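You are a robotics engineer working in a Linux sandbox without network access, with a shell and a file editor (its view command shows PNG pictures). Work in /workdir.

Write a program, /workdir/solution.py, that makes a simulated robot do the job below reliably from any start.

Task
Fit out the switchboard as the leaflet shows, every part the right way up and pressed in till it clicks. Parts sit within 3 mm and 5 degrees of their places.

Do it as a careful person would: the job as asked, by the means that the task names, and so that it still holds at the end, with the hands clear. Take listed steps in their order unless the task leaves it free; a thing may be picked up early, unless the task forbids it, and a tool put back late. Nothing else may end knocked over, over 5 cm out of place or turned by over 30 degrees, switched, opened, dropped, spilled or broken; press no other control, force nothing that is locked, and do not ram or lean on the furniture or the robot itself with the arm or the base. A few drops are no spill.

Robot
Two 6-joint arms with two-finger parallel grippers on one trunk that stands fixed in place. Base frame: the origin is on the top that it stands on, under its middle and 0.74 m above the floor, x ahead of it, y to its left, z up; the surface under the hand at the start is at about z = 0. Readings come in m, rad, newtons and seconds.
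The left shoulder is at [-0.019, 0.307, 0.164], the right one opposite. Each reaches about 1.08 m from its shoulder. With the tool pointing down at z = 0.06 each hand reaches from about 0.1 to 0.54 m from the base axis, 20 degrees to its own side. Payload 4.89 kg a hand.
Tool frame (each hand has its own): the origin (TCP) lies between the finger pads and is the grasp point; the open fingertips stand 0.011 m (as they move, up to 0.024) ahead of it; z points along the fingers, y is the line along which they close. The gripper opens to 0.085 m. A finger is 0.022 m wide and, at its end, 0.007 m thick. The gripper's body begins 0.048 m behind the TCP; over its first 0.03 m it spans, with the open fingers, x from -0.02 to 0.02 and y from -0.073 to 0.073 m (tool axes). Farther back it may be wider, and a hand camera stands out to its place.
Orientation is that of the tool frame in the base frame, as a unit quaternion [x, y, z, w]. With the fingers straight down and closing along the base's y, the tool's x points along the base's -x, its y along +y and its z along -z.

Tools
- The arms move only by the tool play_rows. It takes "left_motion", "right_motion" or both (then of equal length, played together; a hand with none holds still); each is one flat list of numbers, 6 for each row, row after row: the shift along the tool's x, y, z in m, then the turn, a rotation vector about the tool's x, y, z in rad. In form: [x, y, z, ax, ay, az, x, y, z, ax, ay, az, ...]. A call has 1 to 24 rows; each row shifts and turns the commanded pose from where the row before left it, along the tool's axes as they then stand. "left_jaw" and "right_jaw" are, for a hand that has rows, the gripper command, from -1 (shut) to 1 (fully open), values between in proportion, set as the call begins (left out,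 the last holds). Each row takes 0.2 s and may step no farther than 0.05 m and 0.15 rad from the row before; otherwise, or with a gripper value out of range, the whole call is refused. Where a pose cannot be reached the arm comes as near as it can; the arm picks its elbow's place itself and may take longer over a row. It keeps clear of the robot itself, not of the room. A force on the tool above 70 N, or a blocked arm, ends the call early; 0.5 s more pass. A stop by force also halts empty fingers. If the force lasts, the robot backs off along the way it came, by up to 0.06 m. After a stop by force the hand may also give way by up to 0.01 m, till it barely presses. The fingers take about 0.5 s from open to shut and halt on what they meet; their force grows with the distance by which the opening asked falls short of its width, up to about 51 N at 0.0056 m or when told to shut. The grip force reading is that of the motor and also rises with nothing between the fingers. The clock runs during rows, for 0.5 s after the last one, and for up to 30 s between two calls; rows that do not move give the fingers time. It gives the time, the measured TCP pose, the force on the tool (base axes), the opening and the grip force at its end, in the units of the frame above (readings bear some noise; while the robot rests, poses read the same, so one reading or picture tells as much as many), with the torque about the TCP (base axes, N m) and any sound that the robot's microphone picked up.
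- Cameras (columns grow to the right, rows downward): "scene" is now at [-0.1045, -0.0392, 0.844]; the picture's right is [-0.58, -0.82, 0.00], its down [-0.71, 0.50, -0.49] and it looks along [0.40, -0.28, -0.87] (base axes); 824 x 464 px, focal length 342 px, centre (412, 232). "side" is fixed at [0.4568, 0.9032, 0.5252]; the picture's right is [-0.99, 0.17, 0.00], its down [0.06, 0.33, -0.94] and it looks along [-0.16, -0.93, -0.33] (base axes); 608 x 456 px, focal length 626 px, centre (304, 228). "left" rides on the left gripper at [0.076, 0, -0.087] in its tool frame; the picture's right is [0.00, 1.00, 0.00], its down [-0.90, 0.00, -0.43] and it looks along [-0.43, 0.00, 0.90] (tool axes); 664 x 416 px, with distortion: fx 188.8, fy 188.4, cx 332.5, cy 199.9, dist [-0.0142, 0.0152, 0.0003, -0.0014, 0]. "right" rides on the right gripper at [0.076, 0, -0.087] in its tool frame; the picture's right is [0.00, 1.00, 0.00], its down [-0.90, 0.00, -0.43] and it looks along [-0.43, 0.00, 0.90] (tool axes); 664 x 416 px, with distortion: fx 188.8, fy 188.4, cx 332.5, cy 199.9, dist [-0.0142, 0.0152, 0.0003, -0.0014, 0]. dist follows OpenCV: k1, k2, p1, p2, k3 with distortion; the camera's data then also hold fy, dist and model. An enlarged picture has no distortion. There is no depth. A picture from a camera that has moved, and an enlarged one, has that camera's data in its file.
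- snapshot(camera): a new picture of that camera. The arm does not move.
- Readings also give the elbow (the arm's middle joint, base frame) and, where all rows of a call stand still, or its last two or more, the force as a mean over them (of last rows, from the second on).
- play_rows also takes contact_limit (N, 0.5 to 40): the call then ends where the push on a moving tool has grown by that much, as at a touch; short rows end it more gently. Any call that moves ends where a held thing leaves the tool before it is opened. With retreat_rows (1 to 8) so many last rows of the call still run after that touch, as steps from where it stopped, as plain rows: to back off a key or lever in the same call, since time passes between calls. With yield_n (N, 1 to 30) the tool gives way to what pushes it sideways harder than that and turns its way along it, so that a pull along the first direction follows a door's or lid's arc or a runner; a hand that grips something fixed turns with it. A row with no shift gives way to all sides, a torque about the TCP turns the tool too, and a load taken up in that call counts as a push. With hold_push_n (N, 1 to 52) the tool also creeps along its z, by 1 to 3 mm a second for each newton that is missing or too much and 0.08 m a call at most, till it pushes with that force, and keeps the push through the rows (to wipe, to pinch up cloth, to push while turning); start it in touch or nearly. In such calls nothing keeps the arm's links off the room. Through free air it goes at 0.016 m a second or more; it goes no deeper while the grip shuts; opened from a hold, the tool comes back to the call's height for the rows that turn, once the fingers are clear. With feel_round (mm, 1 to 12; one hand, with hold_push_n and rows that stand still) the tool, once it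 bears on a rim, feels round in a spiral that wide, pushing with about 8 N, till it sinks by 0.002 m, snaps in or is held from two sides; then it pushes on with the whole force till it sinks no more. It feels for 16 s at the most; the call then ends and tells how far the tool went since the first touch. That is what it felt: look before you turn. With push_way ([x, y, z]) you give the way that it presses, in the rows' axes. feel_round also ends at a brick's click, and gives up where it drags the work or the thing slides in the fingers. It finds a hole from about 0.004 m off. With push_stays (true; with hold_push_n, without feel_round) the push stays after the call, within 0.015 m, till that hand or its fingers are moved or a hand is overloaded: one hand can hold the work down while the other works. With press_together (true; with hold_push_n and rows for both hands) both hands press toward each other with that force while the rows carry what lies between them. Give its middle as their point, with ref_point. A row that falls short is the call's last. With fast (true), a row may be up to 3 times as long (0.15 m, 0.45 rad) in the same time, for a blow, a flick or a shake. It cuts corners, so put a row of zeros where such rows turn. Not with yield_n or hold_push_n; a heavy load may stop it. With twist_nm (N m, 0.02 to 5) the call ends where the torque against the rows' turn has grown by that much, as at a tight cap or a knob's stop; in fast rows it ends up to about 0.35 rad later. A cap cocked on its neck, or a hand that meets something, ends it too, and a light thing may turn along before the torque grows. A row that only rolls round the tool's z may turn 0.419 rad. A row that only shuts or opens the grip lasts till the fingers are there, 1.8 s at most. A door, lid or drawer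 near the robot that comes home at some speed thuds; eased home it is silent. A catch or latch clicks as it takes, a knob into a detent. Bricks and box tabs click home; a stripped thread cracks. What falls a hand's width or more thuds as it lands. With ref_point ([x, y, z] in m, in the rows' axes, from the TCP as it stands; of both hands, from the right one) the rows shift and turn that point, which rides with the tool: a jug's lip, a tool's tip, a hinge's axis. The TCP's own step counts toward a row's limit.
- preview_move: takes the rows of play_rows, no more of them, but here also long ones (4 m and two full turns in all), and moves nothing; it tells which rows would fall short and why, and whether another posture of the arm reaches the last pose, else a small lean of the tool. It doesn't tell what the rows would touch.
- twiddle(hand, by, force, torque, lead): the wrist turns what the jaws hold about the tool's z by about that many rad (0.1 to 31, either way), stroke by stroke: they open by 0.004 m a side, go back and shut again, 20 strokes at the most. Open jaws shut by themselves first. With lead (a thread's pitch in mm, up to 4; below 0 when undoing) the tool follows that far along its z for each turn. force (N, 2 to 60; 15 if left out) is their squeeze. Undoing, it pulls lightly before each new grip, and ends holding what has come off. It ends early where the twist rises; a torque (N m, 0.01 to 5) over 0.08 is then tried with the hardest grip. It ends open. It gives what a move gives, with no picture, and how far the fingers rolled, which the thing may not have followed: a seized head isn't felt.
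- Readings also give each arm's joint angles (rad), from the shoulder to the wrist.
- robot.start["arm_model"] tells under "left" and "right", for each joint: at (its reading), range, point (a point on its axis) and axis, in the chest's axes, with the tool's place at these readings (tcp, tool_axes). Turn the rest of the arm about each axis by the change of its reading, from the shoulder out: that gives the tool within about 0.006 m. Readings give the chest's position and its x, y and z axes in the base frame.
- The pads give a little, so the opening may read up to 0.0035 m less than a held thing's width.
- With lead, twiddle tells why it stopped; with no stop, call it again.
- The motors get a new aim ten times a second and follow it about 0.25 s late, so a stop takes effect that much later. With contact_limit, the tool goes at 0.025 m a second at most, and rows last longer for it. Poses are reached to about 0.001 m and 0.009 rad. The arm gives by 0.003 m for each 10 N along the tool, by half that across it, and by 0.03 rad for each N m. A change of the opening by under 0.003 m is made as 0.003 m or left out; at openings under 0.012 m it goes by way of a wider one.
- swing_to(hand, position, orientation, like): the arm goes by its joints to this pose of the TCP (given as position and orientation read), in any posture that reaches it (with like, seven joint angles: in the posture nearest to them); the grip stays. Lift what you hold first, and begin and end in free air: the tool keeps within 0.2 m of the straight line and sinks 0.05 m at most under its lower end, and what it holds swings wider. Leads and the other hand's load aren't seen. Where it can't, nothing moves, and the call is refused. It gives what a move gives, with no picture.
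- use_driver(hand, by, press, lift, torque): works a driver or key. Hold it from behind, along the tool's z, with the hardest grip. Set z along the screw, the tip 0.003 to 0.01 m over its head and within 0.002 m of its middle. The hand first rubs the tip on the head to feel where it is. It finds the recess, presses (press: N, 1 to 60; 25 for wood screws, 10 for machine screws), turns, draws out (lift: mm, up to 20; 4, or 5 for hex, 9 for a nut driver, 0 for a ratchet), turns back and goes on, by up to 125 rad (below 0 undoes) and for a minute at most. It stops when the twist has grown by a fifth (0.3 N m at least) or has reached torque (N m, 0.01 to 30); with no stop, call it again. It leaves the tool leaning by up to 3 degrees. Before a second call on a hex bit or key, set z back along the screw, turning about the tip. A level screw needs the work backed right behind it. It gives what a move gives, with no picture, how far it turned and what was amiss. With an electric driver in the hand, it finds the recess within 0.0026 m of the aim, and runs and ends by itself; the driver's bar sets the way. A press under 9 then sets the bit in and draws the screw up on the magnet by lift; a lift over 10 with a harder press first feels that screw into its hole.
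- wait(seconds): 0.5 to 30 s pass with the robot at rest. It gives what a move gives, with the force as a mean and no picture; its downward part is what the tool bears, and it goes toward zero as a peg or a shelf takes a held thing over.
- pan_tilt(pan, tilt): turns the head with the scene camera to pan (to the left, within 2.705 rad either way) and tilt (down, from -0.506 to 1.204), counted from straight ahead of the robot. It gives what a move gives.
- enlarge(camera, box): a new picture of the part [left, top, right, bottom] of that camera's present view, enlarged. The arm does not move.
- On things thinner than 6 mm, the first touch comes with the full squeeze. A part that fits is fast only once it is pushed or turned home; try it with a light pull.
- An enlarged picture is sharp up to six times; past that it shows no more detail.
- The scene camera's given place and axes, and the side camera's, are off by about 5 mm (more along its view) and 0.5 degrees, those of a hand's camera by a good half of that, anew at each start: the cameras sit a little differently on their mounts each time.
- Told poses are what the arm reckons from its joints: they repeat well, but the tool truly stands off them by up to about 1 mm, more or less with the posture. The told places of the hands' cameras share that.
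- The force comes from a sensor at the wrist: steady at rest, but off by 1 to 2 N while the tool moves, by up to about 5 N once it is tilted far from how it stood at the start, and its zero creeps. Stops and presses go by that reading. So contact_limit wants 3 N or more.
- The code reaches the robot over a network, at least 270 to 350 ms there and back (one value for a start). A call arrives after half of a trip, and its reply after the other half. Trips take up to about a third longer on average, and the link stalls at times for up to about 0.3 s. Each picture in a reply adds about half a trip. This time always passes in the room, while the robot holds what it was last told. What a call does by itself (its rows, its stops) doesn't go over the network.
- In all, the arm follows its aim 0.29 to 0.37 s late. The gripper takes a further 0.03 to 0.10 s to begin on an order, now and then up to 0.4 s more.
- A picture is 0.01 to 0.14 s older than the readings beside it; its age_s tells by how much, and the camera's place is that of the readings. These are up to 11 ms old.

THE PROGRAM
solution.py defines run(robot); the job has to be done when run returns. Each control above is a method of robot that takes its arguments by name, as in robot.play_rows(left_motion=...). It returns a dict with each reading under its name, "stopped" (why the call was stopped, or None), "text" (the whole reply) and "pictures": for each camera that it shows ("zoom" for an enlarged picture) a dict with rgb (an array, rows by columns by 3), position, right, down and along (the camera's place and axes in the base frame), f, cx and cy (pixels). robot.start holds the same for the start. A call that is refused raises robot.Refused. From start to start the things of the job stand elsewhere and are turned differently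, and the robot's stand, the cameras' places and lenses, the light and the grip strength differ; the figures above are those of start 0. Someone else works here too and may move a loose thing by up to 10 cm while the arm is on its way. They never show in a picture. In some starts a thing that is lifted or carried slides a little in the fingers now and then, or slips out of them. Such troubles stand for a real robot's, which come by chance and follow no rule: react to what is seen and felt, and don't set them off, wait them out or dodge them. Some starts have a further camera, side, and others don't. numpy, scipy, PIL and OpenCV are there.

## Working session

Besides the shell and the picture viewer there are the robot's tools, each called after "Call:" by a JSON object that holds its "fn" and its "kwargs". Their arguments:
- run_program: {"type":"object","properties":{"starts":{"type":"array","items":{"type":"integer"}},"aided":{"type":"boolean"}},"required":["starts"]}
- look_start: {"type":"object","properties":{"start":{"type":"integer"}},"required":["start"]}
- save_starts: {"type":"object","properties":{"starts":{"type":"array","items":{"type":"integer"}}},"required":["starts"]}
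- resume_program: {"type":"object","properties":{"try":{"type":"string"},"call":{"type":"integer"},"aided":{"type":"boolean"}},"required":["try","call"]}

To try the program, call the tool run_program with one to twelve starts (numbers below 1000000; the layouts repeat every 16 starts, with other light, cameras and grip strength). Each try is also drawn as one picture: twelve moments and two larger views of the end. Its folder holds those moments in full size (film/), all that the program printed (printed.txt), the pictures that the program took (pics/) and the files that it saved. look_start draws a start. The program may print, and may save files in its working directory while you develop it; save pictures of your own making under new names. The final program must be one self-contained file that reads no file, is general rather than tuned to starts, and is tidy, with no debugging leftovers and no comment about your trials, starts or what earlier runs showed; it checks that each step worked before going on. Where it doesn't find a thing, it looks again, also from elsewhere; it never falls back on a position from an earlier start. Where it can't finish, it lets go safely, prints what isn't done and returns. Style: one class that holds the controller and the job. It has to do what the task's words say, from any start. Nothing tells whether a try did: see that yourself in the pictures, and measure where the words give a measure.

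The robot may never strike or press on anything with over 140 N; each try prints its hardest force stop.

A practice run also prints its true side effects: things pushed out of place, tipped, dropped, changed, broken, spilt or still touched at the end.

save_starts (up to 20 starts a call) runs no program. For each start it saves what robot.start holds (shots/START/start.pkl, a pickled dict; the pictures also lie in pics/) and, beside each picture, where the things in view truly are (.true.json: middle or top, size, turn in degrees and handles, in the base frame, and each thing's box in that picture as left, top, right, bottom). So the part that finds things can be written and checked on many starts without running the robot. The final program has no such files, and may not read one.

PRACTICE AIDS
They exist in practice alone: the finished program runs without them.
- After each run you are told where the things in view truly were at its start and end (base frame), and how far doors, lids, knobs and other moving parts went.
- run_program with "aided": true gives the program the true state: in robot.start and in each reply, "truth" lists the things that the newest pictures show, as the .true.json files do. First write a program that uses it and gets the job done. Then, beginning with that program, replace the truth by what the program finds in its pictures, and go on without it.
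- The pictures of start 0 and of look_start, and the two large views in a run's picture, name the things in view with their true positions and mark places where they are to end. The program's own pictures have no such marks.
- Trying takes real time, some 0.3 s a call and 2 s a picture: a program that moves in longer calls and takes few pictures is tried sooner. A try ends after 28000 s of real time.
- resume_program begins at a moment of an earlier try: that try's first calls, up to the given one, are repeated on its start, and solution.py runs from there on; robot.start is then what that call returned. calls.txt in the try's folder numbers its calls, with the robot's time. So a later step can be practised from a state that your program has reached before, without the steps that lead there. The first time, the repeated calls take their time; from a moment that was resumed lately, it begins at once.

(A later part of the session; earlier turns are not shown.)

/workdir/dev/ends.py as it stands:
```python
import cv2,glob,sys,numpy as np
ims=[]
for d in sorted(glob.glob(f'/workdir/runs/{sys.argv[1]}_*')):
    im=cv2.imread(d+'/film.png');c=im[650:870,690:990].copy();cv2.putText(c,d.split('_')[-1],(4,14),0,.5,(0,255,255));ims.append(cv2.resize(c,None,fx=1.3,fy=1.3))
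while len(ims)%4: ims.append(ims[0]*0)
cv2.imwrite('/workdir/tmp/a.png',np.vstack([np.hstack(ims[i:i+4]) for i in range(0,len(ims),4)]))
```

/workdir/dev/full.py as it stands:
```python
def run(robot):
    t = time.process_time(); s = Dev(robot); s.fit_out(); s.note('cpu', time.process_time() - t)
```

Call:
{"fn": "run_program", "kwargs": {"starts": [60,61,62,63,64,65,66,67,68,69,70,71]}}

```text
start 60: the program ran to its end; ended at 1199 s after 760 calls; force stops 0; side effects: none; picture: runs/038_start60/film.png
truly, at the start (base frame, m): grid frame middle [0.363, -0.11, 0.007], turned -89.0 degrees; pilot lamp module middle [0.152, -0.552, 0.016], turned -93.0 degrees; rocker switch module middle [0.144, -0.266, 0.017], turned -70.0 degrees; rocker switch module middle [0.1, -0.746, 0.017], turned -87.0 degrees; rocker switch module middle [0.188, -0.218, 0.017], turned -85.0 degrees; bell push module middle [0.225, 0.008, 0.017], turned -92.0 degrees; fan regulator module middle [0.145, -0.013, 0.02], turned -81.0 degrees; dimmer module middle [0.256, 0.065, 0.02], turned -115.0 degrees; power switch module middle [0.182, -0.824, 0.017], turned -78.0 degrees; socket module middle [0.185, -0.894, 0.015], turned -115.0 degrees; rocker switch module middle [0.209, -0.618, 0.017], turned -116.0 degrees; rocker switch module middle [0.167, -0.082, 0.017], turned -94.0 degrees; charging port module middle [0.108, -0.175, 0.015], turned -115.0 degrees; power switch module middle [0.1, -0.683, 0.017], turned -117.0 degrees; socket module middle [0.285, -0.892, 0.015], turned -115.0 degrees; cover plate middle [0.367, -0.672, 0.006], turned -91.0 degrees
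truly, at the end (base frame, m): grid frame middle [0.273, -0.4, 0.051], turned -90.0 degrees; pilot lamp module middle [0.303, -0.311, 0.052], turned -90.0 degrees; rocker switch module middle [0.243, -0.4, 0.053], turned -91.0 degrees; rocker switch module middle [0.303, -0.333, 0.053], turned -90.0 degrees; rocker switch module middle [0.303, -0.378, 0.053], turned -90.0 degrees; bell push module middle [0.303, -0.4, 0.053], turned -90.0 degrees; fan regulator module middle [0.303, -0.433, 0.056], turned -90.0 degrees; dimmer module middle [0.303, -0.478, 0.056], turned -90.0 degrees; power switch module middle [0.243, -0.311, 0.053], turned -89.0 degrees; socket module middle [0.243, -0.344, 0.051], turned -90.0 degrees; rocker switch module middle [0.243, -0.378, 0.053], turned -90.0 degrees; rocker switch module middle [0.303, -0.355, 0.053], turned -90.0 degrees; charging port module middle [0.243, -0.422, 0.051], turned -91.0 degrees; power switch module middle [0.243, -0.445, 0.053], turned -91.0 degrees; socket module middle [0.243, -0.478, 0.051], turned -90.0 degrees; cover plate middle [0.273, -0.4, 0.058], turned -90.0 degrees
grid frame: it did not go home.
pilot lamp: it no longer lies where it was seen.
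cover plate: the hand was stopped.
cover plate: the hand was stopped.
blue knob: it no longer lies where it was seen.
Every part is fitted.

start 61: the program ran to its end; ended at 1039 s after 698 calls; force stops 0; side effects: none; picture: runs/038_start61/film.png
truly, at the start (base frame, m): grid frame middle [0.336, -0.108, 0.007], turned -93.0 degrees; pilot lamp module middle [0.118, -0.525, 0.016], turned -74.0 degrees; rocker switch module middle [0.114, -0.277, 0.017], turned -92.0 degrees; rocker switch module middle [0.145, -0.642, 0.017], turned -106.0 degrees; rocker switch module middle [0.147, -0.112, 0.017], turned -108.0 degrees; bell push module middle [0.084, -0.055, 0.017], turned -66.0 degrees; fan regulator module middle [0.119, 0.032, 0.02], turned -81.0 degrees; dimmer module middle [0.239, 0.09, 0.02], turned -91.0 degrees; power switch module middle [0.157, -0.741, 0.017], turned -68.0 degrees; socket module middle [0.105, -0.882, 0.015], turned -68.0 degrees; rocker switch module middle [0.187, -0.577, 0.017], turned -81.0 degrees; rocker switch module middle [0.215, -0.093, 0.017], turned -102.0 degrees; charging port module middle [0.147, -0.196, 0.015], turned -75.0 degrees; power switch module middle [0.169, -0.695, 0.017], turned -91.0 degrees; socket module middle [0.202, -0.867, 0.015], turned -94.0 degrees; cover plate middle [0.339, -0.692, 0.006], turned -90.0 degrees
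truly, at the end (base frame, m): grid frame middle [0.273, -0.4, 0.051], turned -90.0 degrees; pilot lamp module middle [0.303, -0.311, 0.052], turned -90.0 degrees; rocker switch module middle [0.243, -0.378, 0.053], turned -89.0 degrees; rocker switch module middle [0.303, -0.378, 0.053], turned -90.0 degrees; rocker switch module middle [0.303, -0.355, 0.053], turned -89.0 degrees; bell push module middle [0.303, -0.4, 0.053], turned -90.0 degrees; fan regulator module middle [0.303, -0.433, 0.056], turned -90.0 degrees; dimmer module middle [0.303, -0.478, 0.056], turned -90.0 degrees; power switch module middle [0.243, -0.311, 0.053], turned -90.0 degrees; socket module middle [0.243, -0.344, 0.051], turned -90.0 degrees; rocker switch module middle [0.243, -0.4, 0.053], turned -90.0 degrees; rocker switch module middle [0.303, -0.333, 0.053], turned -91.0 degrees; charging port module middle [0.243, -0.422, 0.051], turned -89.0 degrees; power switch module middle [0.243, -0.445, 0.053], turned -89.0 degrees; socket module middle [0.243, -0.478, 0.051], turned -90.0 degrees; cover plate middle [0.273, -0.4, 0.058], turned -90.0 degrees
dimmer: it no longer lies where it was seen.
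blue knob: it no longer lies where it was seen.
Every part is fitted.

start 62: the program ran to its end; ended at 922 s after 601 calls; force stops 0; side effects: none; picture: runs/038_start62/film.png
truly, at the start (base frame, m): grid frame middle [0.339, -0.159, 0.007], turned -88.0 degrees; pilot lamp module middle [0.108, -0.559, 0.016], turned -106.0 degrees; rocker switch module middle [0.206, -0.285, 0.017], turned -65.0 degrees; rocker switch module middle [0.108, -0.718, 0.017], turned -91.0 degrees; rocker switch module middle [0.211, -0.155, 0.017], turned -103.0 degrees; bell push module middle [0.164, -0.065, 0.017], turned -77.0 degrees; fan regulator module middle [0.083, -0.11, 0.02], turned -89.0 degrees; dimmer module middle [0.281, 0.038, 0.02], turned -110.0 degrees; power switch module middle [0.205, -0.807, 0.017], turned -75.0 degrees; socket module middle [0.1, -0.78, 0.015], turned -116.0 degrees; rocker switch module middle [0.136, -0.619, 0.017], turned -106.0 degrees; rocker switch module middle [0.158, -0.108, 0.017], turned -92.0 degrees; charging port module middle [0.219, -0.206, 0.015], turned -107.0 degrees; power switch module middle [0.205, -0.708, 0.017], turned -66.0 degrees; socket module middle [0.197, -0.901, 0.015], turned -123.0 degrees; cover plate middle [0.343, -0.735, 0.006], turned -90.0 degrees
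truly, at the end (base frame, m): grid frame middle [0.273, -0.45, 0.051], turned -90.0 degrees; pilot lamp module middle [0.303, -0.361, 0.052], turned -90.0 degrees; rocker switch module middle [0.243, -0.45, 0.053], turned -90.0 degrees; rocker switch module middle [0.303, -0.383, 0.053], turned -90.0 degrees; rocker switch module middle [0.303, -0.428, 0.053], turned -90.0 degrees; bell push module middle [0.303, -0.45, 0.053], turned -91.0 degrees; fan regulator module middle [0.303, -0.483, 0.056], turned -90.0 degrees; dimmer module middle [0.303, -0.528, 0.056], turned -90.0 degrees; power switch module middle [0.243, -0.361, 0.053], turned -90.0 degrees; socket module middle [0.243, -0.394, 0.051], turned -90.0 degrees; rocker switch module middle [0.243, -0.428, 0.053], turned -90.0 degrees; rocker switch module middle [0.303, -0.405, 0.053], turned -90.0 degrees; charging port module middle [0.243, -0.472, 0.051], turned -89.0 degrees; power switch module middle [0.243, -0.495, 0.053], turned -89.0 degrees; socket module middle [0.243, -0.528, 0.051], turned -90.0 degrees; cover plate middle [0.273, -0.45, 0.058], turned -90.0 degrees
Every part is fitted.

start 63: the program ran to its end; ended at 951 s after 600 calls; force stops 0; side effects: none; picture: runs/038_start63/film.png
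truly, at the start (base frame, m): grid frame middle [0.322, -0.124, 0.007], turned -91.0 degrees; pilot lamp module middle [0.133, -0.563, 0.016], turned -107.0 degrees; rocker switch module middle [0.097, -0.265, 0.017], turned -67.0 degrees; rocker switch module middle [0.122, -0.687, 0.017], turned -79.0 degrees; rocker switch module middle [0.211, -0.142, 0.017], turned -100.0 degrees; bell push module middle [0.131, -0.078, 0.017], turned -106.0 degrees; fan regulator module middle [0.168, 0.05, 0.02], turned -86.0 degrees; dimmer module middle [0.242, 0.054, 0.02], turned -122.0 degrees; power switch module middle [0.128, -0.806, 0.017], turned -76.0 degrees; socket module middle [0.197, -0.871, 0.015], turned -79.0 degrees; rocker switch module middle [0.213, -0.627, 0.017], turned -117.0 degrees; rocker switch module middle [0.144, -0.027, 0.017], turned -87.0 degrees; charging port module middle [0.142, -0.144, 0.015], turned -64.0 degrees; power switch module middle [0.187, -0.682, 0.017], turned -113.0 degrees; socket module middle [0.287, -0.888, 0.015], turned -94.0 degrees; cover plate middle [0.339, -0.674, 0.006], turned -90.0 degrees
truly, at the end (base frame, m): grid frame middle [0.273, -0.4, 0.051], turned -90.0 degrees; pilot lamp module middle [0.303, -0.311, 0.052], turned -90.0 degrees; rocker switch module middle [0.243, -0.4, 0.053], turned -91.0 degrees; rocker switch module middle [0.303, -0.378, 0.053], turned -90.0 degrees; rocker switch module middle [0.303, -0.355, 0.053], turned -90.0 degrees; bell push module middle [0.303, -0.4, 0.053], turned -90.0 degrees; fan regulator module middle [0.303, -0.433, 0.056], turned -90.0 degrees; dimmer module middle [0.303, -0.478, 0.056], turned -90.0 degrees; power switch module middle [0.243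, -0.445, 0.053], turned -90.0 degrees; socket module middle [0.243, -0.344, 0.051], turned -90.0 degrees; rocker switch module middle [0.243, -0.378, 0.053], turned -90.0 degrees; rocker switch module middle [0.303, -0.333, 0.053], turned -90.0 degrees; charging port module middle [0.243, -0.422, 0.051], turned -91.0 degrees; power switch module middle [0.243, -0.311, 0.053], turned -90.0 degrees; socket module middle [0.243, -0.478, 0.051], turned -90.0 degrees; cover plate middle [0.273, -0.4, 0.058], turned -90.0 degrees
Every part is fitted.

start 64: the program ran to its end; ended at 1345 s after 898 calls; force stops 0; side effects: none; picture: runs/038_start64/film.png
truly, at the start (base frame, m): grid frame middle [0.339, -0.131, 0.007], turned -87.0 degrees; pilot lamp module middle [0.12, -0.626, 0.016], turned -66.0 degrees; rocker switch module middle [0.212, -0.243, 0.017], turned -91.0 degrees; rocker switch module middle [0.221, -0.738, 0.017], turned -107.0 degrees; rocker switch module middle [0.141, -0.127, 0.017], turned -95.0 degrees; bell push module middle [0.139, -0.085, 0.017], turned -80.0 degrees; fan regulator module middle [0.121, -0.007, 0.02], turned -86.0 degrees; dimmer module middle [0.167, 0.064, 0.02], turned -90.0 degrees; power switch module middle [0.202, -0.82, 0.017], turned -76.0 degrees; socket module middle [0.14, -0.744, 0.015], turned -120.0 degrees; rocker switch module middle [0.197, -0.628, 0.017], turned -63.0 degrees; rocker switch module middle [0.205, -0.089, 0.017], turned -114.0 degrees; charging port module middle [0.138, -0.194, 0.015], turned -74.0 degrees; power switch module middle [0.188, -0.684, 0.017], turned -95.0 degrees; socket module middle [0.282, -0.9, 0.015], turned -123.0 degrees; cover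 plate middle [0.344, -0.688, 0.006], turned -91.0 degrees
truly, at the end (base frame, m): grid frame middle [0.273, -0.4, 0.051], turned -90.0 degrees; pilot lamp module middle [0.303, -0.311, 0.052], turned -90.0 degrees; rocker switch module middle [0.243, -0.378, 0.053], turned -91.0 degrees; rocker switch module middle [0.303, -0.356, 0.053], turned -91.0 degrees; rocker switch module middle [0.303, -0.333, 0.053], turned -90.0 degrees; bell push module middle [0.303, -0.4, 0.053], turned -90.0 degrees; fan regulator module middle [0.303, -0.434, 0.056], turned -90.0 degrees; dimmer module middle [0.303, -0.478, 0.056], turned -90.0 degrees; power switch module middle [0.243, -0.311, 0.053], turned -89.0 degrees; socket module middle [0.243, -0.344, 0.051], turned -90.0 degrees; rocker switch module middle [0.243, -0.4, 0.053], turned -90.0 degrees; rocker switch module middle [0.303, -0.378, 0.053], turned -90.0 degrees; charging port module middle [0.243, -0.422, 0.051], turned -90.0 degrees; power switch module middle [0.243, -0.445, 0.053], turned -90.0 degrees; socket module middle [0.243, -0.478, 0.051], turned -90.0 degrees; cover plate middle [0.342, -0.586, 0.044], turned -97.0 degrees
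grid frame: the hand was stopped.
cover plate: the hand was stopped.
cover plate: it no longer lies where it was seen.
cover plate: it no longer lies where it was seen.
cover plate: it no longer lies where it was seen.
cover plate: it no longer lies where it was seen.
cover plate: it no longer lies where it was seen.
cover plate: it no longer lies where it was seen.
cover plate: it no longer lies where it was seen.
cover plate: it no longer lies where it was seen.
cover plate: it no longer lies where it was seen.
cover plate: it is not seen to lie well in the fingers.
cover plate: it is not seen to lie well in the fingers.
Giving up: the cover plate would not go in.
Not fitted: cover plate, blue knob, orange knob, phone adaptor, night light

start 65: the program ran to its end; ended at 1086 s after 673 calls; force stops 0; side effects: none; picture: runs/038_start65/film.png
truly, at the start (base frame, m): grid frame middle [0.328, -0.124, 0.007], turned -92.0 degrees; pilot lamp module middle [0.11, -0.586, 0.016], turned -99.0 degrees; rocker switch module middle [0.206, -0.232, 0.017], turned -103.0 degrees; rocker switch module middle [0.114, -0.695, 0.017], turned -97.0 degrees; rocker switch module middle [0.12, -0.11, 0.017], turned -115.0 degrees; bell push module middle [0.141, -0.03, 0.017], turned -90.0 degrees; fan regulator module middle [0.091, 0.028, 0.02], turned -86.0 degrees; dimmer module middle [0.229, 0.058, 0.02], turned -87.0 degrees; power switch module middle [0.294, -0.838, 0.017], turned -74.0 degrees; socket module middle [0.085, -0.805, 0.015], turned -123.0 degrees; rocker switch module middle [0.175, -0.584, 0.017], turned -76.0 degrees; rocker switch module middle [0.196, -0.142, 0.017], turned -81.0 degrees; charging port module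 middle [0.134, -0.209, 0.015], turned -60.0 degrees; power switch module middle [0.183, -0.693, 0.017], turned -88.0 degrees; socket module middle [0.197, -0.859, 0.015], turned -113.0 degrees; cover plate middle [0.346, -0.672, 0.006], turned -89.0 degrees
truly, at the end (base frame, m): grid frame middle [0.273, -0.4, 0.051], turned -90.0 degrees; pilot lamp module middle [0.303, -0.311, 0.052], turned -90.0 degrees; rocker switch module middle [0.243, -0.378, 0.053], turned -90.0 degrees; rocker switch module middle [0.303, -0.333, 0.053], turned -90.0 degrees; rocker switch module middle [0.303, -0.378, 0.053], turned -89.0 degrees; bell push module middle [0.303, -0.4, 0.053], turned -90.0 degrees; fan regulator module middle [0.303, -0.434, 0.056], turned -90.0 degrees; dimmer module middle [0.303, -0.478, 0.056], turned -90.0 degrees; power switch module middle [0.243, -0.311, 0.053], turned -90.0 degrees; socket module middle [0.243, -0.344, 0.051], turned -90.0 degrees; rocker switch module middle [0.243, -0.4, 0.053], turned -89.0 degrees; rocker switch module middle [0.303, -0.355, 0.053], turned -90.0 degrees; charging port module middle [0.243, -0.422, 0.051], turned -90.0 degrees; power switch module middle [0.243, -0.445, 0.053], turned -90.0 degrees; socket module middle [0.243, -0.478, 0.051], turned -90.0 degrees; cover plate middle [0.273, -0.4, 0.058], turned -90.0 degrees
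rocker switch: the fingers did not close on it.
Every part is fitted.

start 66: the program ran to its end; ended at 1133 s after 741 calls; force stops 0; side effects: none; picture: runs/038_start66/film.png
truly, at the start (base frame, m): grid frame middle [0.359, -0.117, 0.007], turned -82.0 degrees; pilot lamp module middle [0.089, -0.541, 0.016], turned -80.0 degrees; rocker switch module middle [0.2, -0.177, 0.017], turned -94.0 degrees; rocker switch module middle [0.15, -0.672, 0.017], turned -97.0 degrees; rocker switch module middle [0.225, -0.137, 0.017], turned -87.0 degrees; bell push module middle [0.143, -0.089, 0.017], turned -127.0 degrees; fan regulator module middle [0.165, 0.07, 0.02], turned -115.0 degrees; dimmer module middle [0.296, 0.058, 0.02], turned -104.0 degrees; power switch module middle [0.162, -0.745, 0.017], turned -63.0 degrees; socket module middle [0.173, -0.898, 0.015], turned -66.0 degrees; rocker switch module middle [0.212, -0.608, 0.017], turned -53.0 degrees; rocker switch module middle [0.208, -0.055, 0.017], turned -58.0 degrees; charging port module middle [0.137, -0.23, 0.015], turned -66.0 degrees; power switch module middle [0.214, -0.686, 0.017], turned -85.0 degrees; socket module middle [0.295, -0.875, 0.015], turned -105.0 degrees; cover plate middle [0.37, -0.667, 0.006], turned -82.0 degrees
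truly, at the end (base frame, m): grid frame middle [0.273, -0.4, 0.051], turned -90.0 degrees; pilot lamp module middle [0.303, -0.311, 0.052], turned -90.0 degrees; rocker switch module middle [0.303, -0.355, 0.053], turned -90.0 degrees; rocker switch module middle [0.303, -0.378, 0.053], turned -90.0 degrees; rocker switch module middle [0.303, -0.333, 0.053], turned -90.0 degrees; bell push module middle [0.303, -0.4, 0.053], turned -90.0 degrees; fan regulator module middle [0.303, -0.433, 0.056], turned -90.0 degrees; dimmer module middle [0.303, -0.478, 0.056], turned -90.0 degrees; power switch module middle [0.243, -0.445, 0.053], turned -90.0 degrees; socket module middle [0.243, -0.344, 0.051], turned -90.0 degrees; rocker switch module middle [0.243, -0.4, 0.053], turned -90.0 degrees; rocker switch module middle [0.243, -0.378, 0.053], turned -91.0 degrees; charging port module middle [0.243, -0.422, 0.051], turned -90.0 degrees; power switch module middle [0.243, -0.311, 0.053], turned -90.0 degrees; socket module middle [0.243, -0.478, 0.051], turned -90.0 degrees; cover plate middle [0.273, -0.4, 0.058], turned -90.0 degrees
grid frame: it did not go home.
grid frame: it did not go home.
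charging port: the fingers did not close on it.
Every part is fitted.

start 67: the simulator could not run this start; take another

start 68: the program ran to its end; ended at 972 s after 638 calls; force stops 0; side effects: none; picture: runs/038_start68/film.png
truly, at the start (base frame, m): grid frame middle [0.334, -0.214, 0.007], turned -85.0 degrees; pilot lamp module middle [0.093, -0.681, 0.016], turned -98.0 degrees; rocker switch module middle [0.205, -0.283, 0.017], turned -75.0 degrees; rocker switch module middle [0.131, -0.775, 0.017], turned -102.0 degrees; rocker switch module middle [0.151, -0.212, 0.017], turned -112.0 degrees; bell push module middle [0.114, -0.125, 0.017], turned -52.0 degrees; fan regulator module middle [0.134, -0.023, 0.02], turned -108.0 degrees; dimmer module middle [0.242, -0.019, 0.02], turned -57.0 degrees; power switch module middle [0.229, -0.832, 0.017], turned -98.0 degrees; socket module middle [0.076, -0.856, 0.015], turned -84.0 degrees; rocker switch module middle [0.167, -0.672, 0.017], turned -56.0 degrees; rocker switch module middle [0.212, -0.14, 0.017], turned -110.0 degrees; charging port module middle [0.116, -0.292, 0.015], turned -85.0 degrees; power switch module middle [0.258, -0.759, 0.017], turned -102.0 degrees; socket module middle [0.279, -0.889, 0.015], turned -100.0 degrees; cover plate middle [0.423, -0.781, 0.006], turned -86.0 degrees
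truly, at the end (base frame, m): grid frame middle [0.273, -0.5, 0.051], turned -90.0 degrees; pilot lamp module middle [0.303, -0.411, 0.052], turned -90.0 degrees; rocker switch module middle [0.243, -0.478, 0.053], turned -90.0 degrees; rocker switch module middle [0.303, -0.433, 0.053], turned -91.0 degrees; rocker switch module middle [0.243, -0.5, 0.053], turned -90.0 degrees; bell push module middle [0.303, -0.5, 0.053], turned -90.0 degrees; fan regulator module middle [0.303, -0.533, 0.056], turned -90.0 degrees; dimmer module middle [0.303, -0.578, 0.056], turned -90.0 degrees; power switch module middle [0.243, -0.411, 0.053], turned -91.0 degrees; socket module middle [0.243, -0.444, 0.051], turned -90.0 degrees; rocker switch module middle [0.303, -0.478, 0.053], turned -90.0 degrees; rocker switch module middle [0.303, -0.455, 0.053], turned -90.0 degrees; charging port module middle [0.243, -0.522, 0.051], turned -90.0 degrees; power switch module middle [0.243, -0.545, 0.053], turned -90.0 degrees; socket module middle [0.243, -0.578, 0.051], turned -90.0 degrees; cover plate middle [0.273, -0.5, 0.058], turned -90.0 degrees
Every part is fitted.

start 69: the program ran to its end; ended at 1107 s after 721 calls; force stops 0; side effects: none; picture: runs/038_start69/film.png
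truly, at the start (base frame, m): grid frame middle [0.342, -0.124, 0.007], turned -83.0 degrees; pilot lamp module middle [0.149, -0.649, 0.016], turned -95.0 degrees; rocker switch module middle [0.165, -0.332, 0.017], turned -84.0 degrees; rocker switch module middle [0.118, -0.756, 0.017], turned -98.0 degrees; rocker switch module middle [0.082, -0.12, 0.017], turned -61.0 degrees; bell push module middle [0.18, -0.003, 0.017], turned -91.0 degrees; fan regulator module middle [0.141, 0.066, 0.02], turned -111.0 degrees; dimmer module middle [0.279, 0.05, 0.02], turned -90.0 degrees; power switch module middle [0.192, -0.792, 0.017], turned -109.0 degrees; socket module middle [0.214, -0.904, 0.015], turned -75.0 degrees; rocker switch module middle [0.087, -0.557, 0.017], turned -56.0 degrees; rocker switch module middle [0.159, -0.14, 0.017], turned -104.0 degrees; charging port module middle [0.132, -0.209, 0.015], turned -113.0 degrees; power switch module middle [0.203, -0.725, 0.017], turned -107.0 degrees; socket module middle [0.294, -0.898, 0.015], turned -92.0 degrees; cover plate middle [0.348, -0.679, 0.006], turned -82.0 degrees
truly, at the end (base frame, m): grid frame middle [0.273, -0.4, 0.051], turned -90.0 degrees; pilot lamp module middle [0.303, -0.311, 0.052], turned -90.0 degrees; rocker switch module middle [0.243, -0.4, 0.053], turned -90.0 degrees; rocker switch module middle [0.303, -0.333, 0.053], turned -91.0 degrees; rocker switch module middle [0.303, -0.378, 0.053], turned -90.0 degrees; bell push module middle [0.303, -0.4, 0.053], turned -90.0 degrees; fan regulator module middle [0.303, -0.434, 0.056], turned -90.0 degrees; dimmer module middle [0.303, -0.478, 0.056], turned -90.0 degrees; power switch module middle [0.243, -0.445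, 0.053], turned -91.0 degrees; socket module middle [0.243, -0.344, 0.051], turned -90.0 degrees; rocker switch module middle [0.243, -0.378, 0.053], turned -90.0 degrees; rocker switch module middle [0.303, -0.356, 0.053], turned -90.0 degrees; charging port module middle [0.243, -0.422, 0.051], turned -91.0 degrees; power switch module middle [0.243, -0.311, 0.053], turned -90.0 degrees; socket module middle [0.243, -0.478, 0.051], turned -90.0 degrees; cover plate middle [0.273, -0.4, 0.058], turned -90.0 degrees
pilot lamp: it no longer lies where it was seen.
white socket: the hand was stopped.
Every part is fitted.

start 70: the program ran to its end; ended at 1211 s after 787 calls; force stops 0; side effects: none; picture: runs/038_start70/film.png
truly, at the start (base frame, m): grid frame middle [0.329, -0.138, 0.007], turned -88.0 degrees; pilot lamp module middle [0.14, -0.61, 0.016], turned -114.0 degrees; rocker switch module middle [0.105, -0.271, 0.017], turned -123.0 degrees; rocker switch module middle [0.221, -0.743, 0.017], turned -77.0 degrees; rocker switch module middle [0.212, -0.194, 0.017], turned -90.0 degrees; bell push module middle [0.134, -0.01, 0.017], turned -98.0 degrees; fan regulator module middle [0.09, 0.05, 0.02], turned -96.0 degrees; dimmer module middle [0.203, 0.058, 0.02], turned -102.0 degrees; power switch module middle [0.147, -0.699, 0.017], turned -102.0 degrees; socket module middle [0.141, -0.784, 0.015], turned -108.0 degrees; rocker switch module middle [0.163, -0.526, 0.017], turned -89.0 degrees; rocker switch module middle [0.121, -0.07, 0.017], turned -94.0 degrees; charging port module middle [0.151, -0.141, 0.015], turned -101.0 degrees; power switch module middle [0.225, -0.7, 0.017], turned -94.0 degrees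; socket module middle [0.254, -0.862, 0.015], turned -120.0 degrees; cover plate middle [0.343, -0.685, 0.006], turned -90.0 degrees
truly, at the end (base frame, m): grid frame middle [0.273, -0.4, 0.051], turned -90.0 degrees; pilot lamp module middle [0.303, -0.311, 0.052], turned -90.0 degrees; rocker switch module middle [0.243, -0.378, 0.053], turned -90.0 degrees; rocker switch module middle [0.303, -0.378, 0.053], turned -90.0 degrees; rocker switch module middle [0.303, -0.333, 0.053], turned -90.0 degrees; bell push module middle [0.303, -0.4, 0.053], turned -90.0 degrees; fan regulator module middle [0.303, -0.433, 0.056], turned -90.0 degrees; dimmer module middle [0.303, -0.478, 0.056], turned -90.0 degrees; power switch module middle [0.243, -0.445, 0.053], turned -90.0 degrees; socket module middle [0.243, -0.344, 0.051], turned -90.0 degrees; rocker switch module middle [0.243, -0.4, 0.053], turned -91.0 degrees; rocker switch module middle [0.303, -0.355, 0.053], turned -90.0 degrees; charging port module middle [0.243, -0.422, 0.051], turned -89.0 degrees; power switch module middle [0.243, -0.311, 0.053], turned -90.0 degrees; socket module middle [0.243, -0.478, 0.051], turned -89.0 degrees; cover plate middle [0.273, -0.4, 0.058], turned -90.0 degrees
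grey socket: the hand was stopped.
blue knob: it lies out of reach.
Every part is fitted.

start 71: the program ran to its end; ended at 1117 s after 669 calls; force stops 0; side effects: none; picture: runs/038_start71/film.png
truly, at the start (base frame, m): grid frame middle [0.357, -0.164, 0.007], turned -77.0 degrees; pilot lamp module middle [0.119, -0.636, 0.016], turned -95.0 degrees; rocker switch module middle [0.209, -0.228, 0.017], turned -119.0 degrees; rocker switch module middle [0.148, -0.777, 0.017], turned -107.0 degrees; rocker switch module middle [0.144, -0.166, 0.017], turned -97.0 degrees; bell push module middle [0.194, -0.063, 0.017], turned -87.0 degrees; fan regulator module middle [0.096, -0.042, 0.02], turned -57.0 degrees; dimmer module middle [0.198, -0.004, 0.02], turned -81.0 degrees; power switch module middle [0.156, -0.862, 0.017], turned -110.0 degrees; socket module middle [0.163, -0.919, 0.015], turned -91.0 degrees; rocker switch module middle [0.099, -0.54, 0.017], turned -80.0 degrees; rocker switch module middle [0.188, -0.118, 0.017], turned -85.0 degrees; charging port module middle [0.121, -0.222, 0.015], turned -110.0 degrees; power switch module middle [0.24, -0.723, 0.017], turned -67.0 degrees; socket module middle [0.275, -0.955, 0.015], turned -64.0 degrees; cover plate middle [0.368, -0.736, 0.006], turned -86.0 degrees
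truly, at the end (base frame, m): grid frame middle [0.273, -0.45, 0.051], turned -90.0 degrees; pilot lamp module middle [0.303, -0.361, 0.052], turned -90.0 degrees; rocker switch module middle [0.243, -0.428, 0.053], turned -90.0 degrees; rocker switch module middle [0.303, -0.428, 0.053], turned -90.0 degrees; rocker switch module middle [0.303, -0.406, 0.053], turned -90.0 degrees; bell push module middle [0.303, -0.45, 0.053], turned -90.0 degrees; fan regulator module middle [0.303, -0.484, 0.056], turned -90.0 degrees; dimmer module middle [0.303, -0.528, 0.056], turned -90.0 degrees; power switch module middle [0.243, -0.361, 0.053], turned -90.0 degrees; socket module middle [0.243, -0.394, 0.051], turned -90.0 degrees; rocker switch module middle [0.243, -0.45, 0.053], turned -90.0 degrees; rocker switch module middle [0.303, -0.383, 0.053], turned -91.0 degrees; charging port module middle [0.243, -0.472, 0.051], turned -90.0 degrees; power switch module middle [0.243, -0.495, 0.053], turned -90.0 degrees; socket module middle [0.243, -0.528, 0.051], turned -90.0 degrees; cover plate middle [0.273, -0.45, 0.058], turned -90.0 degrees
grid frame: the hand was stopped.
rocker switch: the hand was stopped.
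Every part is fitted.
```

```bash
cd /workdir/dev; for s in 60 61 64 65 66 69 70 71; do echo "--- $s"; grep -E "TROUBLE|TEXT" ../runs/038_start$s/log.txt | cut -c1-170 | head -14; done; ls ../runs/038_start67; tail -3 ../runs/038_start67/log.txt | cut -c1-300
```

```text
--- 60
[58 102] TEXT stopped in row 11 (right hand): the force on the tool changed by as much as was asked; the commanded pose now lies on the row's line, as far along as the to
[67 113] TROUBLE it did not go home
[105 168] TROUBLE it no longer lies where it was seen
[373 616] TEXT stopped in row 17 (right hand): the force on the tool changed by as much as was asked; the commanded pose now lies on the row's line, as far along as the t
[542 868] TEXT stopped in row 2 (right hand): the held thing left the tool; the commanded pose is now the measured one | 
[542 868] TROUBLE the hand was stopped
[567 899] TEXT stopped in row 1 (right hand): the held thing left the tool; the commanded pose is now the measured one | 
[567 899] TROUBLE the hand was stopped
[634 1006] TROUBLE it no longer lies where it was seen
[719 1138] TEXT stopped in row 13 (right hand): the force on the tool changed by as much as was asked; the commanded pose now lies on the row's line, as far along as the 
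[740 1170] TEXT stopped in row 12 (right hand): the force on the tool changed by as much as was asked; the commanded pose now lies on the row's line, as far along as the 
--- 61
[113 149] TEXT stopped in row 13 (right hand): the force on the tool changed by as much as was asked; the commanded pose now lies on the row's line, as far along as the t
[185 259] TEXT stopped in row 17 (right hand): the force on the tool changed by as much as was asked; the commanded pose now lies on the row's line, as far along as the t
[241 346] TEXT stopped in row 17 (right hand): the force on the tool changed by as much as was asked; the commanded pose now lies on the row's line, as far along as the t
[287 414] TROUBLE it no longer lies where it was seen
[358 539] TEXT stopped in row 16 (right hand): the force on the tool changed by as much as was asked; the commanded pose now lies on the row's line, as far along as the t
[476 713] TEXT stopped in row 13 (right hand): the force on the tool changed by as much as was asked; the commanded pose now lies on the row's line, as far along as the t
[584 875] TROUBLE it no longer lies where it was seen
[669 997] TEXT stopped in row 12 (right hand): the force on the tool changed by as much as was asked; the commanded pose now lies on the row's line, as far along as the t
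[689 1025] TEXT stopped in row 13 (right hand): the force on the tool changed by as much as was asked; the commanded pose now lies on the row's line, as far along as the 
--- 64
[37 67] TEXT stopped in row 2 (right hand): the held thing left the tool; the commanded pose is now the measured one | 
[37 67] TROUBLE the hand was stopped
[148 260] TEXT stopped in row 17 (right hand): the force on the tool changed by as much as was asked; the commanded pose now lies on the row's line, as far along as the t
[431 692] TEXT stopped in row 13 (right hand): the force on the tool changed by as much as was asked; the commanded pose now lies on the row's line, as far along as the t
[432 695] TEXT stopped in row 2 (right hand): it sank and bears again, or is held from two sides; the commanded pose is now the measured one | 
[472 746] TEXT stopped in row 16 (right hand): the force on the tool changed by as much as was asked; the commanded pose now lies on the row's line, as far along as the t
[534 834] TEXT stopped in row 3 (right hand): the held thing left the tool; the commanded pose is now the measured one | 
[534 834] TROUBLE the hand was stopped
[569 882] TROUBLE it no longer lies where it was seen
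[604 931] TROUBLE it no longer lies where it was seen
[639 978] TROUBLE it no longer lies where it was seen
[675 1032] TROUBLE it no longer lies where it was seen
[710 1078] TROUBLE it no longer lies where it was seen
[731 1106] TROUBLE it no longer lies where it was seen
--- 65
[163 267] TROUBLE the fingers did not close on it
[265 446] TEXT stopped in row 15 (right hand): the force on the tool changed by as much as was asked; the commanded pose now lies on the row's line, as far along as the t
[305 511] TEXT stopped in row 1 (right hand): the held thing left the tool; the commanded pose is now the measured one | 
[621 1009] TEXT stopped in row 12 (right hand): the force on the tool changed by as much as was asked; the commanded pose now lies on the row's line, as far along as the 
[653 1055] TEXT stopped in row 12 (right hand): the force on the tool changed by as much as was asked; the commanded pose now lies on the row's line, as far along as the 
--- 66
[60 104] TEXT stopped in row 12 (right hand): the force on the tool changed by as much as was asked; the commanded pose now lies on the row's line, as far along as the to
[69 115] TROUBLE it did not go home
[95 152] TEXT stopped in row 13 (right hand): the force on the tool changed by as much as was asked; the commanded pose now lies on the row's line, as far along as the to
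[104 163] TROUBLE it did not go home
[148 234] TEXT stopped in row 13 (right hand): the force on the tool changed by as much as was asked; the commanded pose now lies on the row's line, as far along as the t
[193 305] TEXT stopped in row 17 (right hand): the force on the tool changed by as much as was asked; the commanded pose now lies on the row's line, as far along as the t
[472 724] TROUBLE the fingers did not close on it
[662 1021] TEXT stopped in row 9 (right hand): the force on the tool changed by as much as was asked; the commanded pose now lies on the row's line, as far along as the t
[663 1024] TEXT stopped in row 2 (right hand): it sank and bears again, or is held from two sides; the commanded pose is now the measured one | 
[690 1063] TEXT stopped in row 12 (right hand): the force on the tool changed by as much as was asked; the commanded pose now lies on the row's line, as far along as the 
[721 1105] TEXT stopped in row 12 (right hand): the force on the tool changed by as much as was asked; the commanded pose now lies on the row's line, as far along as the 
--- 69
[69 114] TROUBLE it no longer lies where it was seen
[333 534] TEXT stopped in row 2 (right hand): the held thing left the tool; the commanded pose is now the measured one | 
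[333 534] TROUBLE the hand was stopped
[387 623] TEXT stopped in row 12 (right hand): the force on the tool changed by as much as was asked; the commanded pose now lies on the row's line, as far along as the t
[431 693] TEXT stopped in row 13 (right hand): the force on the tool changed by as much as was asked; the commanded pose now lies on the row's line, as far along as the t
[640 992] TEXT stopped in row 9 (right hand): the force on the tool changed by as much as was asked; the commanded pose now lies on the row's line, as far along as the to
[641 998] TEXT stopped in row 2 (right hand): it sank and bears again, or is held from two sides; the commanded pose is now the measured one | 
[668 1034] TEXT stopped in row 12 (right hand): the force on the tool changed by as much as was asked; the commanded pose now lies on the row's line, as far along as the 
[700 1077] TEXT stopped in row 12 (right hand): the force on the tool changed by as much as was asked; the commanded pose now lies on the row's line, as far along as the 
--- 70
[50 90] TEXT stopped in row 12 (right hand): the force on the tool changed by as much as was asked; the commanded pose now lies on the row's line, as far along as the too
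[215 329] TEXT stopped in row 15 (right hand): the force on the tool changed by as much as was asked; the commanded pose now lies on the row's line, as far along as the t
[246 372] TEXT stopped in row 16 (right hand): the force on the tool changed by as much as was asked; the commanded pose now lies on the row's line, as far along as the t
[442 648] TEXT stopped in row 2 (right hand): the held thing left the tool; the commanded pose is now the measured one | 
[442 648] TROUBLE the hand was stopped
[538 825] TEXT stopped in row 13 (right hand): the force on the tool changed by as much as was asked; the commanded pose now lies on the row's line, as far along as the t
[589 914] TEXT stopped in row 13 (right hand): the force on the tool changed by as much as was asked; the commanded pose now lies on the row's line, as far along as the t
[666 1033] TROUBLE it lies out of reach
[688 1066] TEXT  | 
[697 1078] TEXT  | 
[702 1084] TEXT stopped in row 9 (right hand): the force on the tool changed by as much as was asked; the commanded pose now lies on the row's line, as far along as the t
[703 1089] TEXT stopped in row 2 (right hand): it sank and bears again, or is held from two sides; the commanded pose is now the measured one | 
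[731 1128] TEXT stopped in row 10 (right hand): the force on the tool changed by as much as was asked; the commanded pose now lies on the row's line, as far along as the 
[732 1134] TEXT stopped in row 2 (right hand): it sank and bears again, or is held from two sides; the commanded pose is now the measured one | 
--- 71
[35 69] TEXT stopped in row 2 (right hand): the force on the tool changed by as much as was asked; the commanded pose now lies on the row's line, as far along as the tool
[35 69] TROUBLE the hand was stopped
[342 585] TEXT stopped in row 2 (right hand): the held thing left the tool; the commanded pose is now the measured one | 
[342 585] TROUBLE the hand was stopped
[400 681] TEXT stopped in row 13 (right hand): the force on the tool changed by as much as was asked; the commanded pose now lies on the row's line, as far along as the t
[441 747] TEXT stopped in row 13 (right hand): the force on the tool changed by as much as was asked; the commanded pose now lies on the row's line, as far along as the t
[582 975] TEXT stopped in row 9 (right hand): the force on the tool changed by as much as was asked; the commanded pose now lies on the row's line, as far along as the to
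[583 981] TEXT stopped in row 2 (right hand): it sank and bears again, or is held from two sides; the commanded pose is now the measured one | 
[611 1024] TEXT stopped in row 11 (right hand): the force on the tool changed by as much as was asked; the commanded pose now lies on the row's line, as far along as the 
[612 1028] TEXT stopped in row 2 (right hand): it sank and bears again, or is held from two sides; the commanded pose is now the measured one | 
[628 1051] TEXT stopped in row 13 (right hand): the force on the tool changed by as much as was asked; the commanded pose now lies on the row's line, as far along as the 
[649 1084] TEXT stopped in row 11 (right hand): the force on the tool changed by as much as was asked; the commanded pose now lies on the row's line, as far along as the ls: cannot access '../runs/038_start67': No such file or directory
tail: cannot open '../runs/038_start67/log.txt' for reading: No such file or directory
```

```bash
cd /workdir/dev && python3 ends.py 038
```

```text
(no output)
```

View /workdir/tmp/a.png

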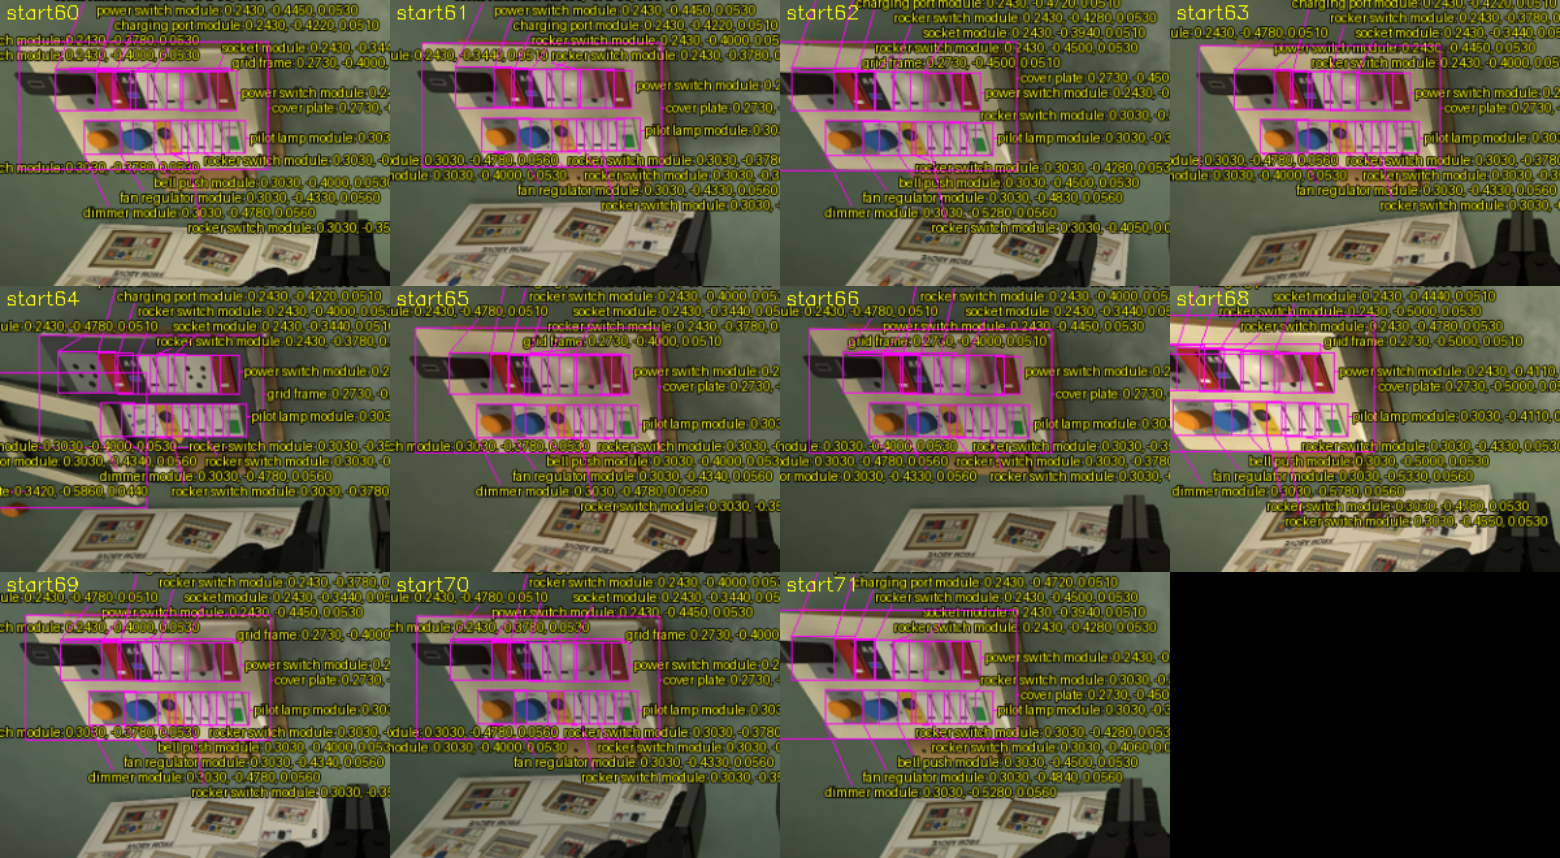

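```bash
cd /workdir/dev && for d in ../runs/033_* ../runs/038_*; do echo "--- $(basename $d)"; awk '/== 0 grid/{on=1} /== 1 pilot/{on=0} on && /\] (at|anchor|loose|inserted|nudge|pressed|TROUBLE|mount)/{print}' $d/log.txt | sed 's/^\[[0-9 ]*\] //' | awk '/^at/{at=$0} /^inserted/{print "   " at " | " $0} /^loose/{print "      " substr($0,1,60)} /^(nudge|TROUBLE)/{print "      " $0}' | cut -c1-150; done
```

```text
--- 033_start48
   at [-69.8   11.94  24.67   2.11   0.77   2.29] | inserted 1.5 gap 1.5
      loose [-0.13  0.19  1.41 -1.55 -0.28  2.17] [0.83 0.83 0.34 
--- 033_start49
   at [-70.14  11.21  25.19  -1.54  -4.88   0.49] | inserted 4.89 gap 1.5
      loose [  1.24   0.48   5.18   0.   -41.67   0.1 ] [0.52 0.42
      TROUBLE it did not go home
   at [-70.02  11.74  24.92  -0.71  -2.11   1.16] | inserted 9.64 gap 1.5
      loose [ 0.17 -0.37  0.94 -0.52 -0.55 -3.16] [0.84 0.5  0.39 
--- 033_start50
   at [-69.72  12.41  25.01  -0.44  -2.08   0.2 ] | inserted 1.5 gap 1.5
      loose [ 0.28  0.26  1.47 -2.13  0.92 -0.02] [0.82 0.82 0.33 
--- 033_start51
      TROUBLE the hand was stopped
   at [-69.63  12.29  25.37   2.22   0.78   2.45] | inserted 1.5 gap 1.5
      loose [ 0.27  0.12  1.   -0.18  0.7   2.95] [0.8  0.8  0.4  
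--- 033_start52
   at [-69.66  11.32  24.81   4.25   1.86   0.52] | inserted 1.5 gap 1.5
      loose [ 0.33  0.12  1.41 -2.5   1.4  -0.99] [0.8  0.8  0.38 
--- 033_start53
      TROUBLE the hand was stopped
   at [-69.86  11.71  24.86  -1.39  -3.77  -0.17] | inserted 1.5 gap 1.5
      loose [ 0.14 -0.05  1.41  0.12 -0.28 -0.43] [0.82 0.82 0.49 
--- 033_start54
   at [-70.44  11.88  25.18  -2.02  -1.51   2.05] | inserted 1.5 gap 1.5
      loose [-0.11 -0.13  1.37 -1.32  1.06  2.14] [0.85 0.85 0.33 
--- 033_start55
   at [-70.5   11.93  24.67   0.    -1.58   2.18] | inserted 5.45 gap 1.5
      loose [  1.35   0.05   5.22  -1.1  -41.36  -0.51] [0.47 0.45
      TROUBLE it did not go home
   at [-70.11  11.56  25.32   3.01   0.19   0.43] | inserted 1.5 gap 1.5
      loose [ 0.05  0.12  1.48 -1.33  0.07  0.32] [0.82 0.82 0.37 
--- 033_start56
   at [-70.46  12.    25.18   0.62   4.18   0.7 ] | inserted 1.5 gap 1.5
      loose [ 0.07  0.24  0.95 -1.9  -1.74  0.24] [0.77 0.64 0.32 
--- 033_start57
   at [-69.88  12.31  25.16   0.55  -3.18  -1.11] | inserted 1.75 gap 1.5
      loose [ 0.25 -0.16  1.88 -0.16  2.71 -0.58] [0.83 0.83 0.32 
--- 033_start58
   at [-69.55  12.86  25.3    3.25   0.3    1.15] | inserted 1.5 gap 1.5
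      loose [ 0.14 -0.23  1.63 -0.75  0.81  0.48] [0.83 0.83 0.5  
--- 033_start59
   at [-69.88  11.93  25.44  -2.19  -2.16  -0.77] | inserted 1.5 gap 1.5
      loose [ 0.09 -0.34  1.83 -0.38  2.7  -1.34] [0.85 0.85 0.39 
--- 038_start60
   at [-70.27  11.26  24.62   0.44   0.11   2.07] | inserted 8.41 gap 1.5
      loose [ 0.02  0.9   5.96 67.82  1.6   1.23] [0.48 0.48 0.85 
      TROUBLE it did not go home
   at [-69.83  12.42  24.05  -1.31  -0.3    2.24] | inserted 1.5 gap 1.5
      loose [-0.23 -0.18  1.55 -0.09  1.46  2.34] [0.84 0.84 0.38 
--- 038_start61
   at [-70.22  11.89  25.75  -2.07  -1.62  -1.01] | inserted 1.5 gap 1.5
      loose [-0.21  0.12  1.94 -1.06  1.31 -0.91] [0.85 0.85 0.4  
--- 038_start62
   at [-69.6   11.66  24.63   2.05  -2.15   0.43] | inserted 1.5 gap 1.5
      loose [-0.26 -0.    1.18 -1.46 -0.26  2.51] [0.85 0.85 0.42 
--- 038_start63
   at [-69.7   11.89  24.75   1.35  -3.87   0.56] | inserted 9.6 gap 1.5
      loose [ 0.28 -0.    1.27 -1.15  0.99  2.83] [0.84 0.84 0.45 
--- 038_start64
      TROUBLE the hand was stopped
   at [-70.57  12.39  24.99   2.94   1.88   0.91] | inserted 1.5 gap 1.5
      loose [ 0.25 -0.27  1.86 -0.73  1.37  0.21] [0.85 0.85 0.4  
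--- 038_start65
   at [-69.89  11.81  24.52   3.56   1.59  -2.35] | inserted 1.5 gap 1.5
      loose [ 0.04 -0.12  1.49 -2.18 -0.33 -2.18] [0.85 0.85 0.41 
--- 038_start66
   at [-69.22  11.25  25.5    3.83   1.2    1.51] | inserted 5.24 gap 1.5
      loose [-1.49  0.09  5.41 -2.2  43.64  0.34] [0.4  0.42 0.45 
      TROUBLE it did not go home
   at [-69.77  12.25  25.54   2.73   1.59  -2.25] | inserted 4.99 gap 1.5
      loose [-1.75  0.21  5.4  -1.56 43.36 -0.17] [0.4  0.52 0.44 
      TROUBLE it did not go home
   at [-70.57  12.77  25.06   0.79  -1.03  -0.73] | inserted 1.5 gap 1.5
      loose [-0.33 -0.17  1.51 -1.52  2.21 -0.64] [0.81 0.81 0.48 
--- 038_start68
   at [-70.12  10.97  25.31  -6.14  -0.64  -1.1 ] | inserted 1.5 gap 1.5
      loose [-0.03  0.12  1.26 -1.9  -0.69 -1.38] [0.82 0.82 0.37 
--- 038_start69
   at [-69.56  11.89  25.01  -3.04  -3.01  -0.86] | inserted 1.5 gap 1.5
      loose [ 0.17 -0.11  1.47 -0.85  0.25 -1.69] [0.83 0.83 0.4  
--- 038_start70
   at [-70.19  11.9   24.93   2.51   2.98   0.55] | inserted 1.54 gap 1.5
      loose [ 0.02 -0.15  1.48 -0.65  2.   -0.3 ] [0.85 0.85 0.36 
--- 038_start71
      TROUBLE the hand was stopped
   at [-70.52  11.94  24.38   0.1   -3.02  -1.25] | inserted 1.5 gap 1.5
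      loose [ 0.21  0.16  1.39 -1.76 -0.37 -0.63] [0.83 0.83 0.34 
```

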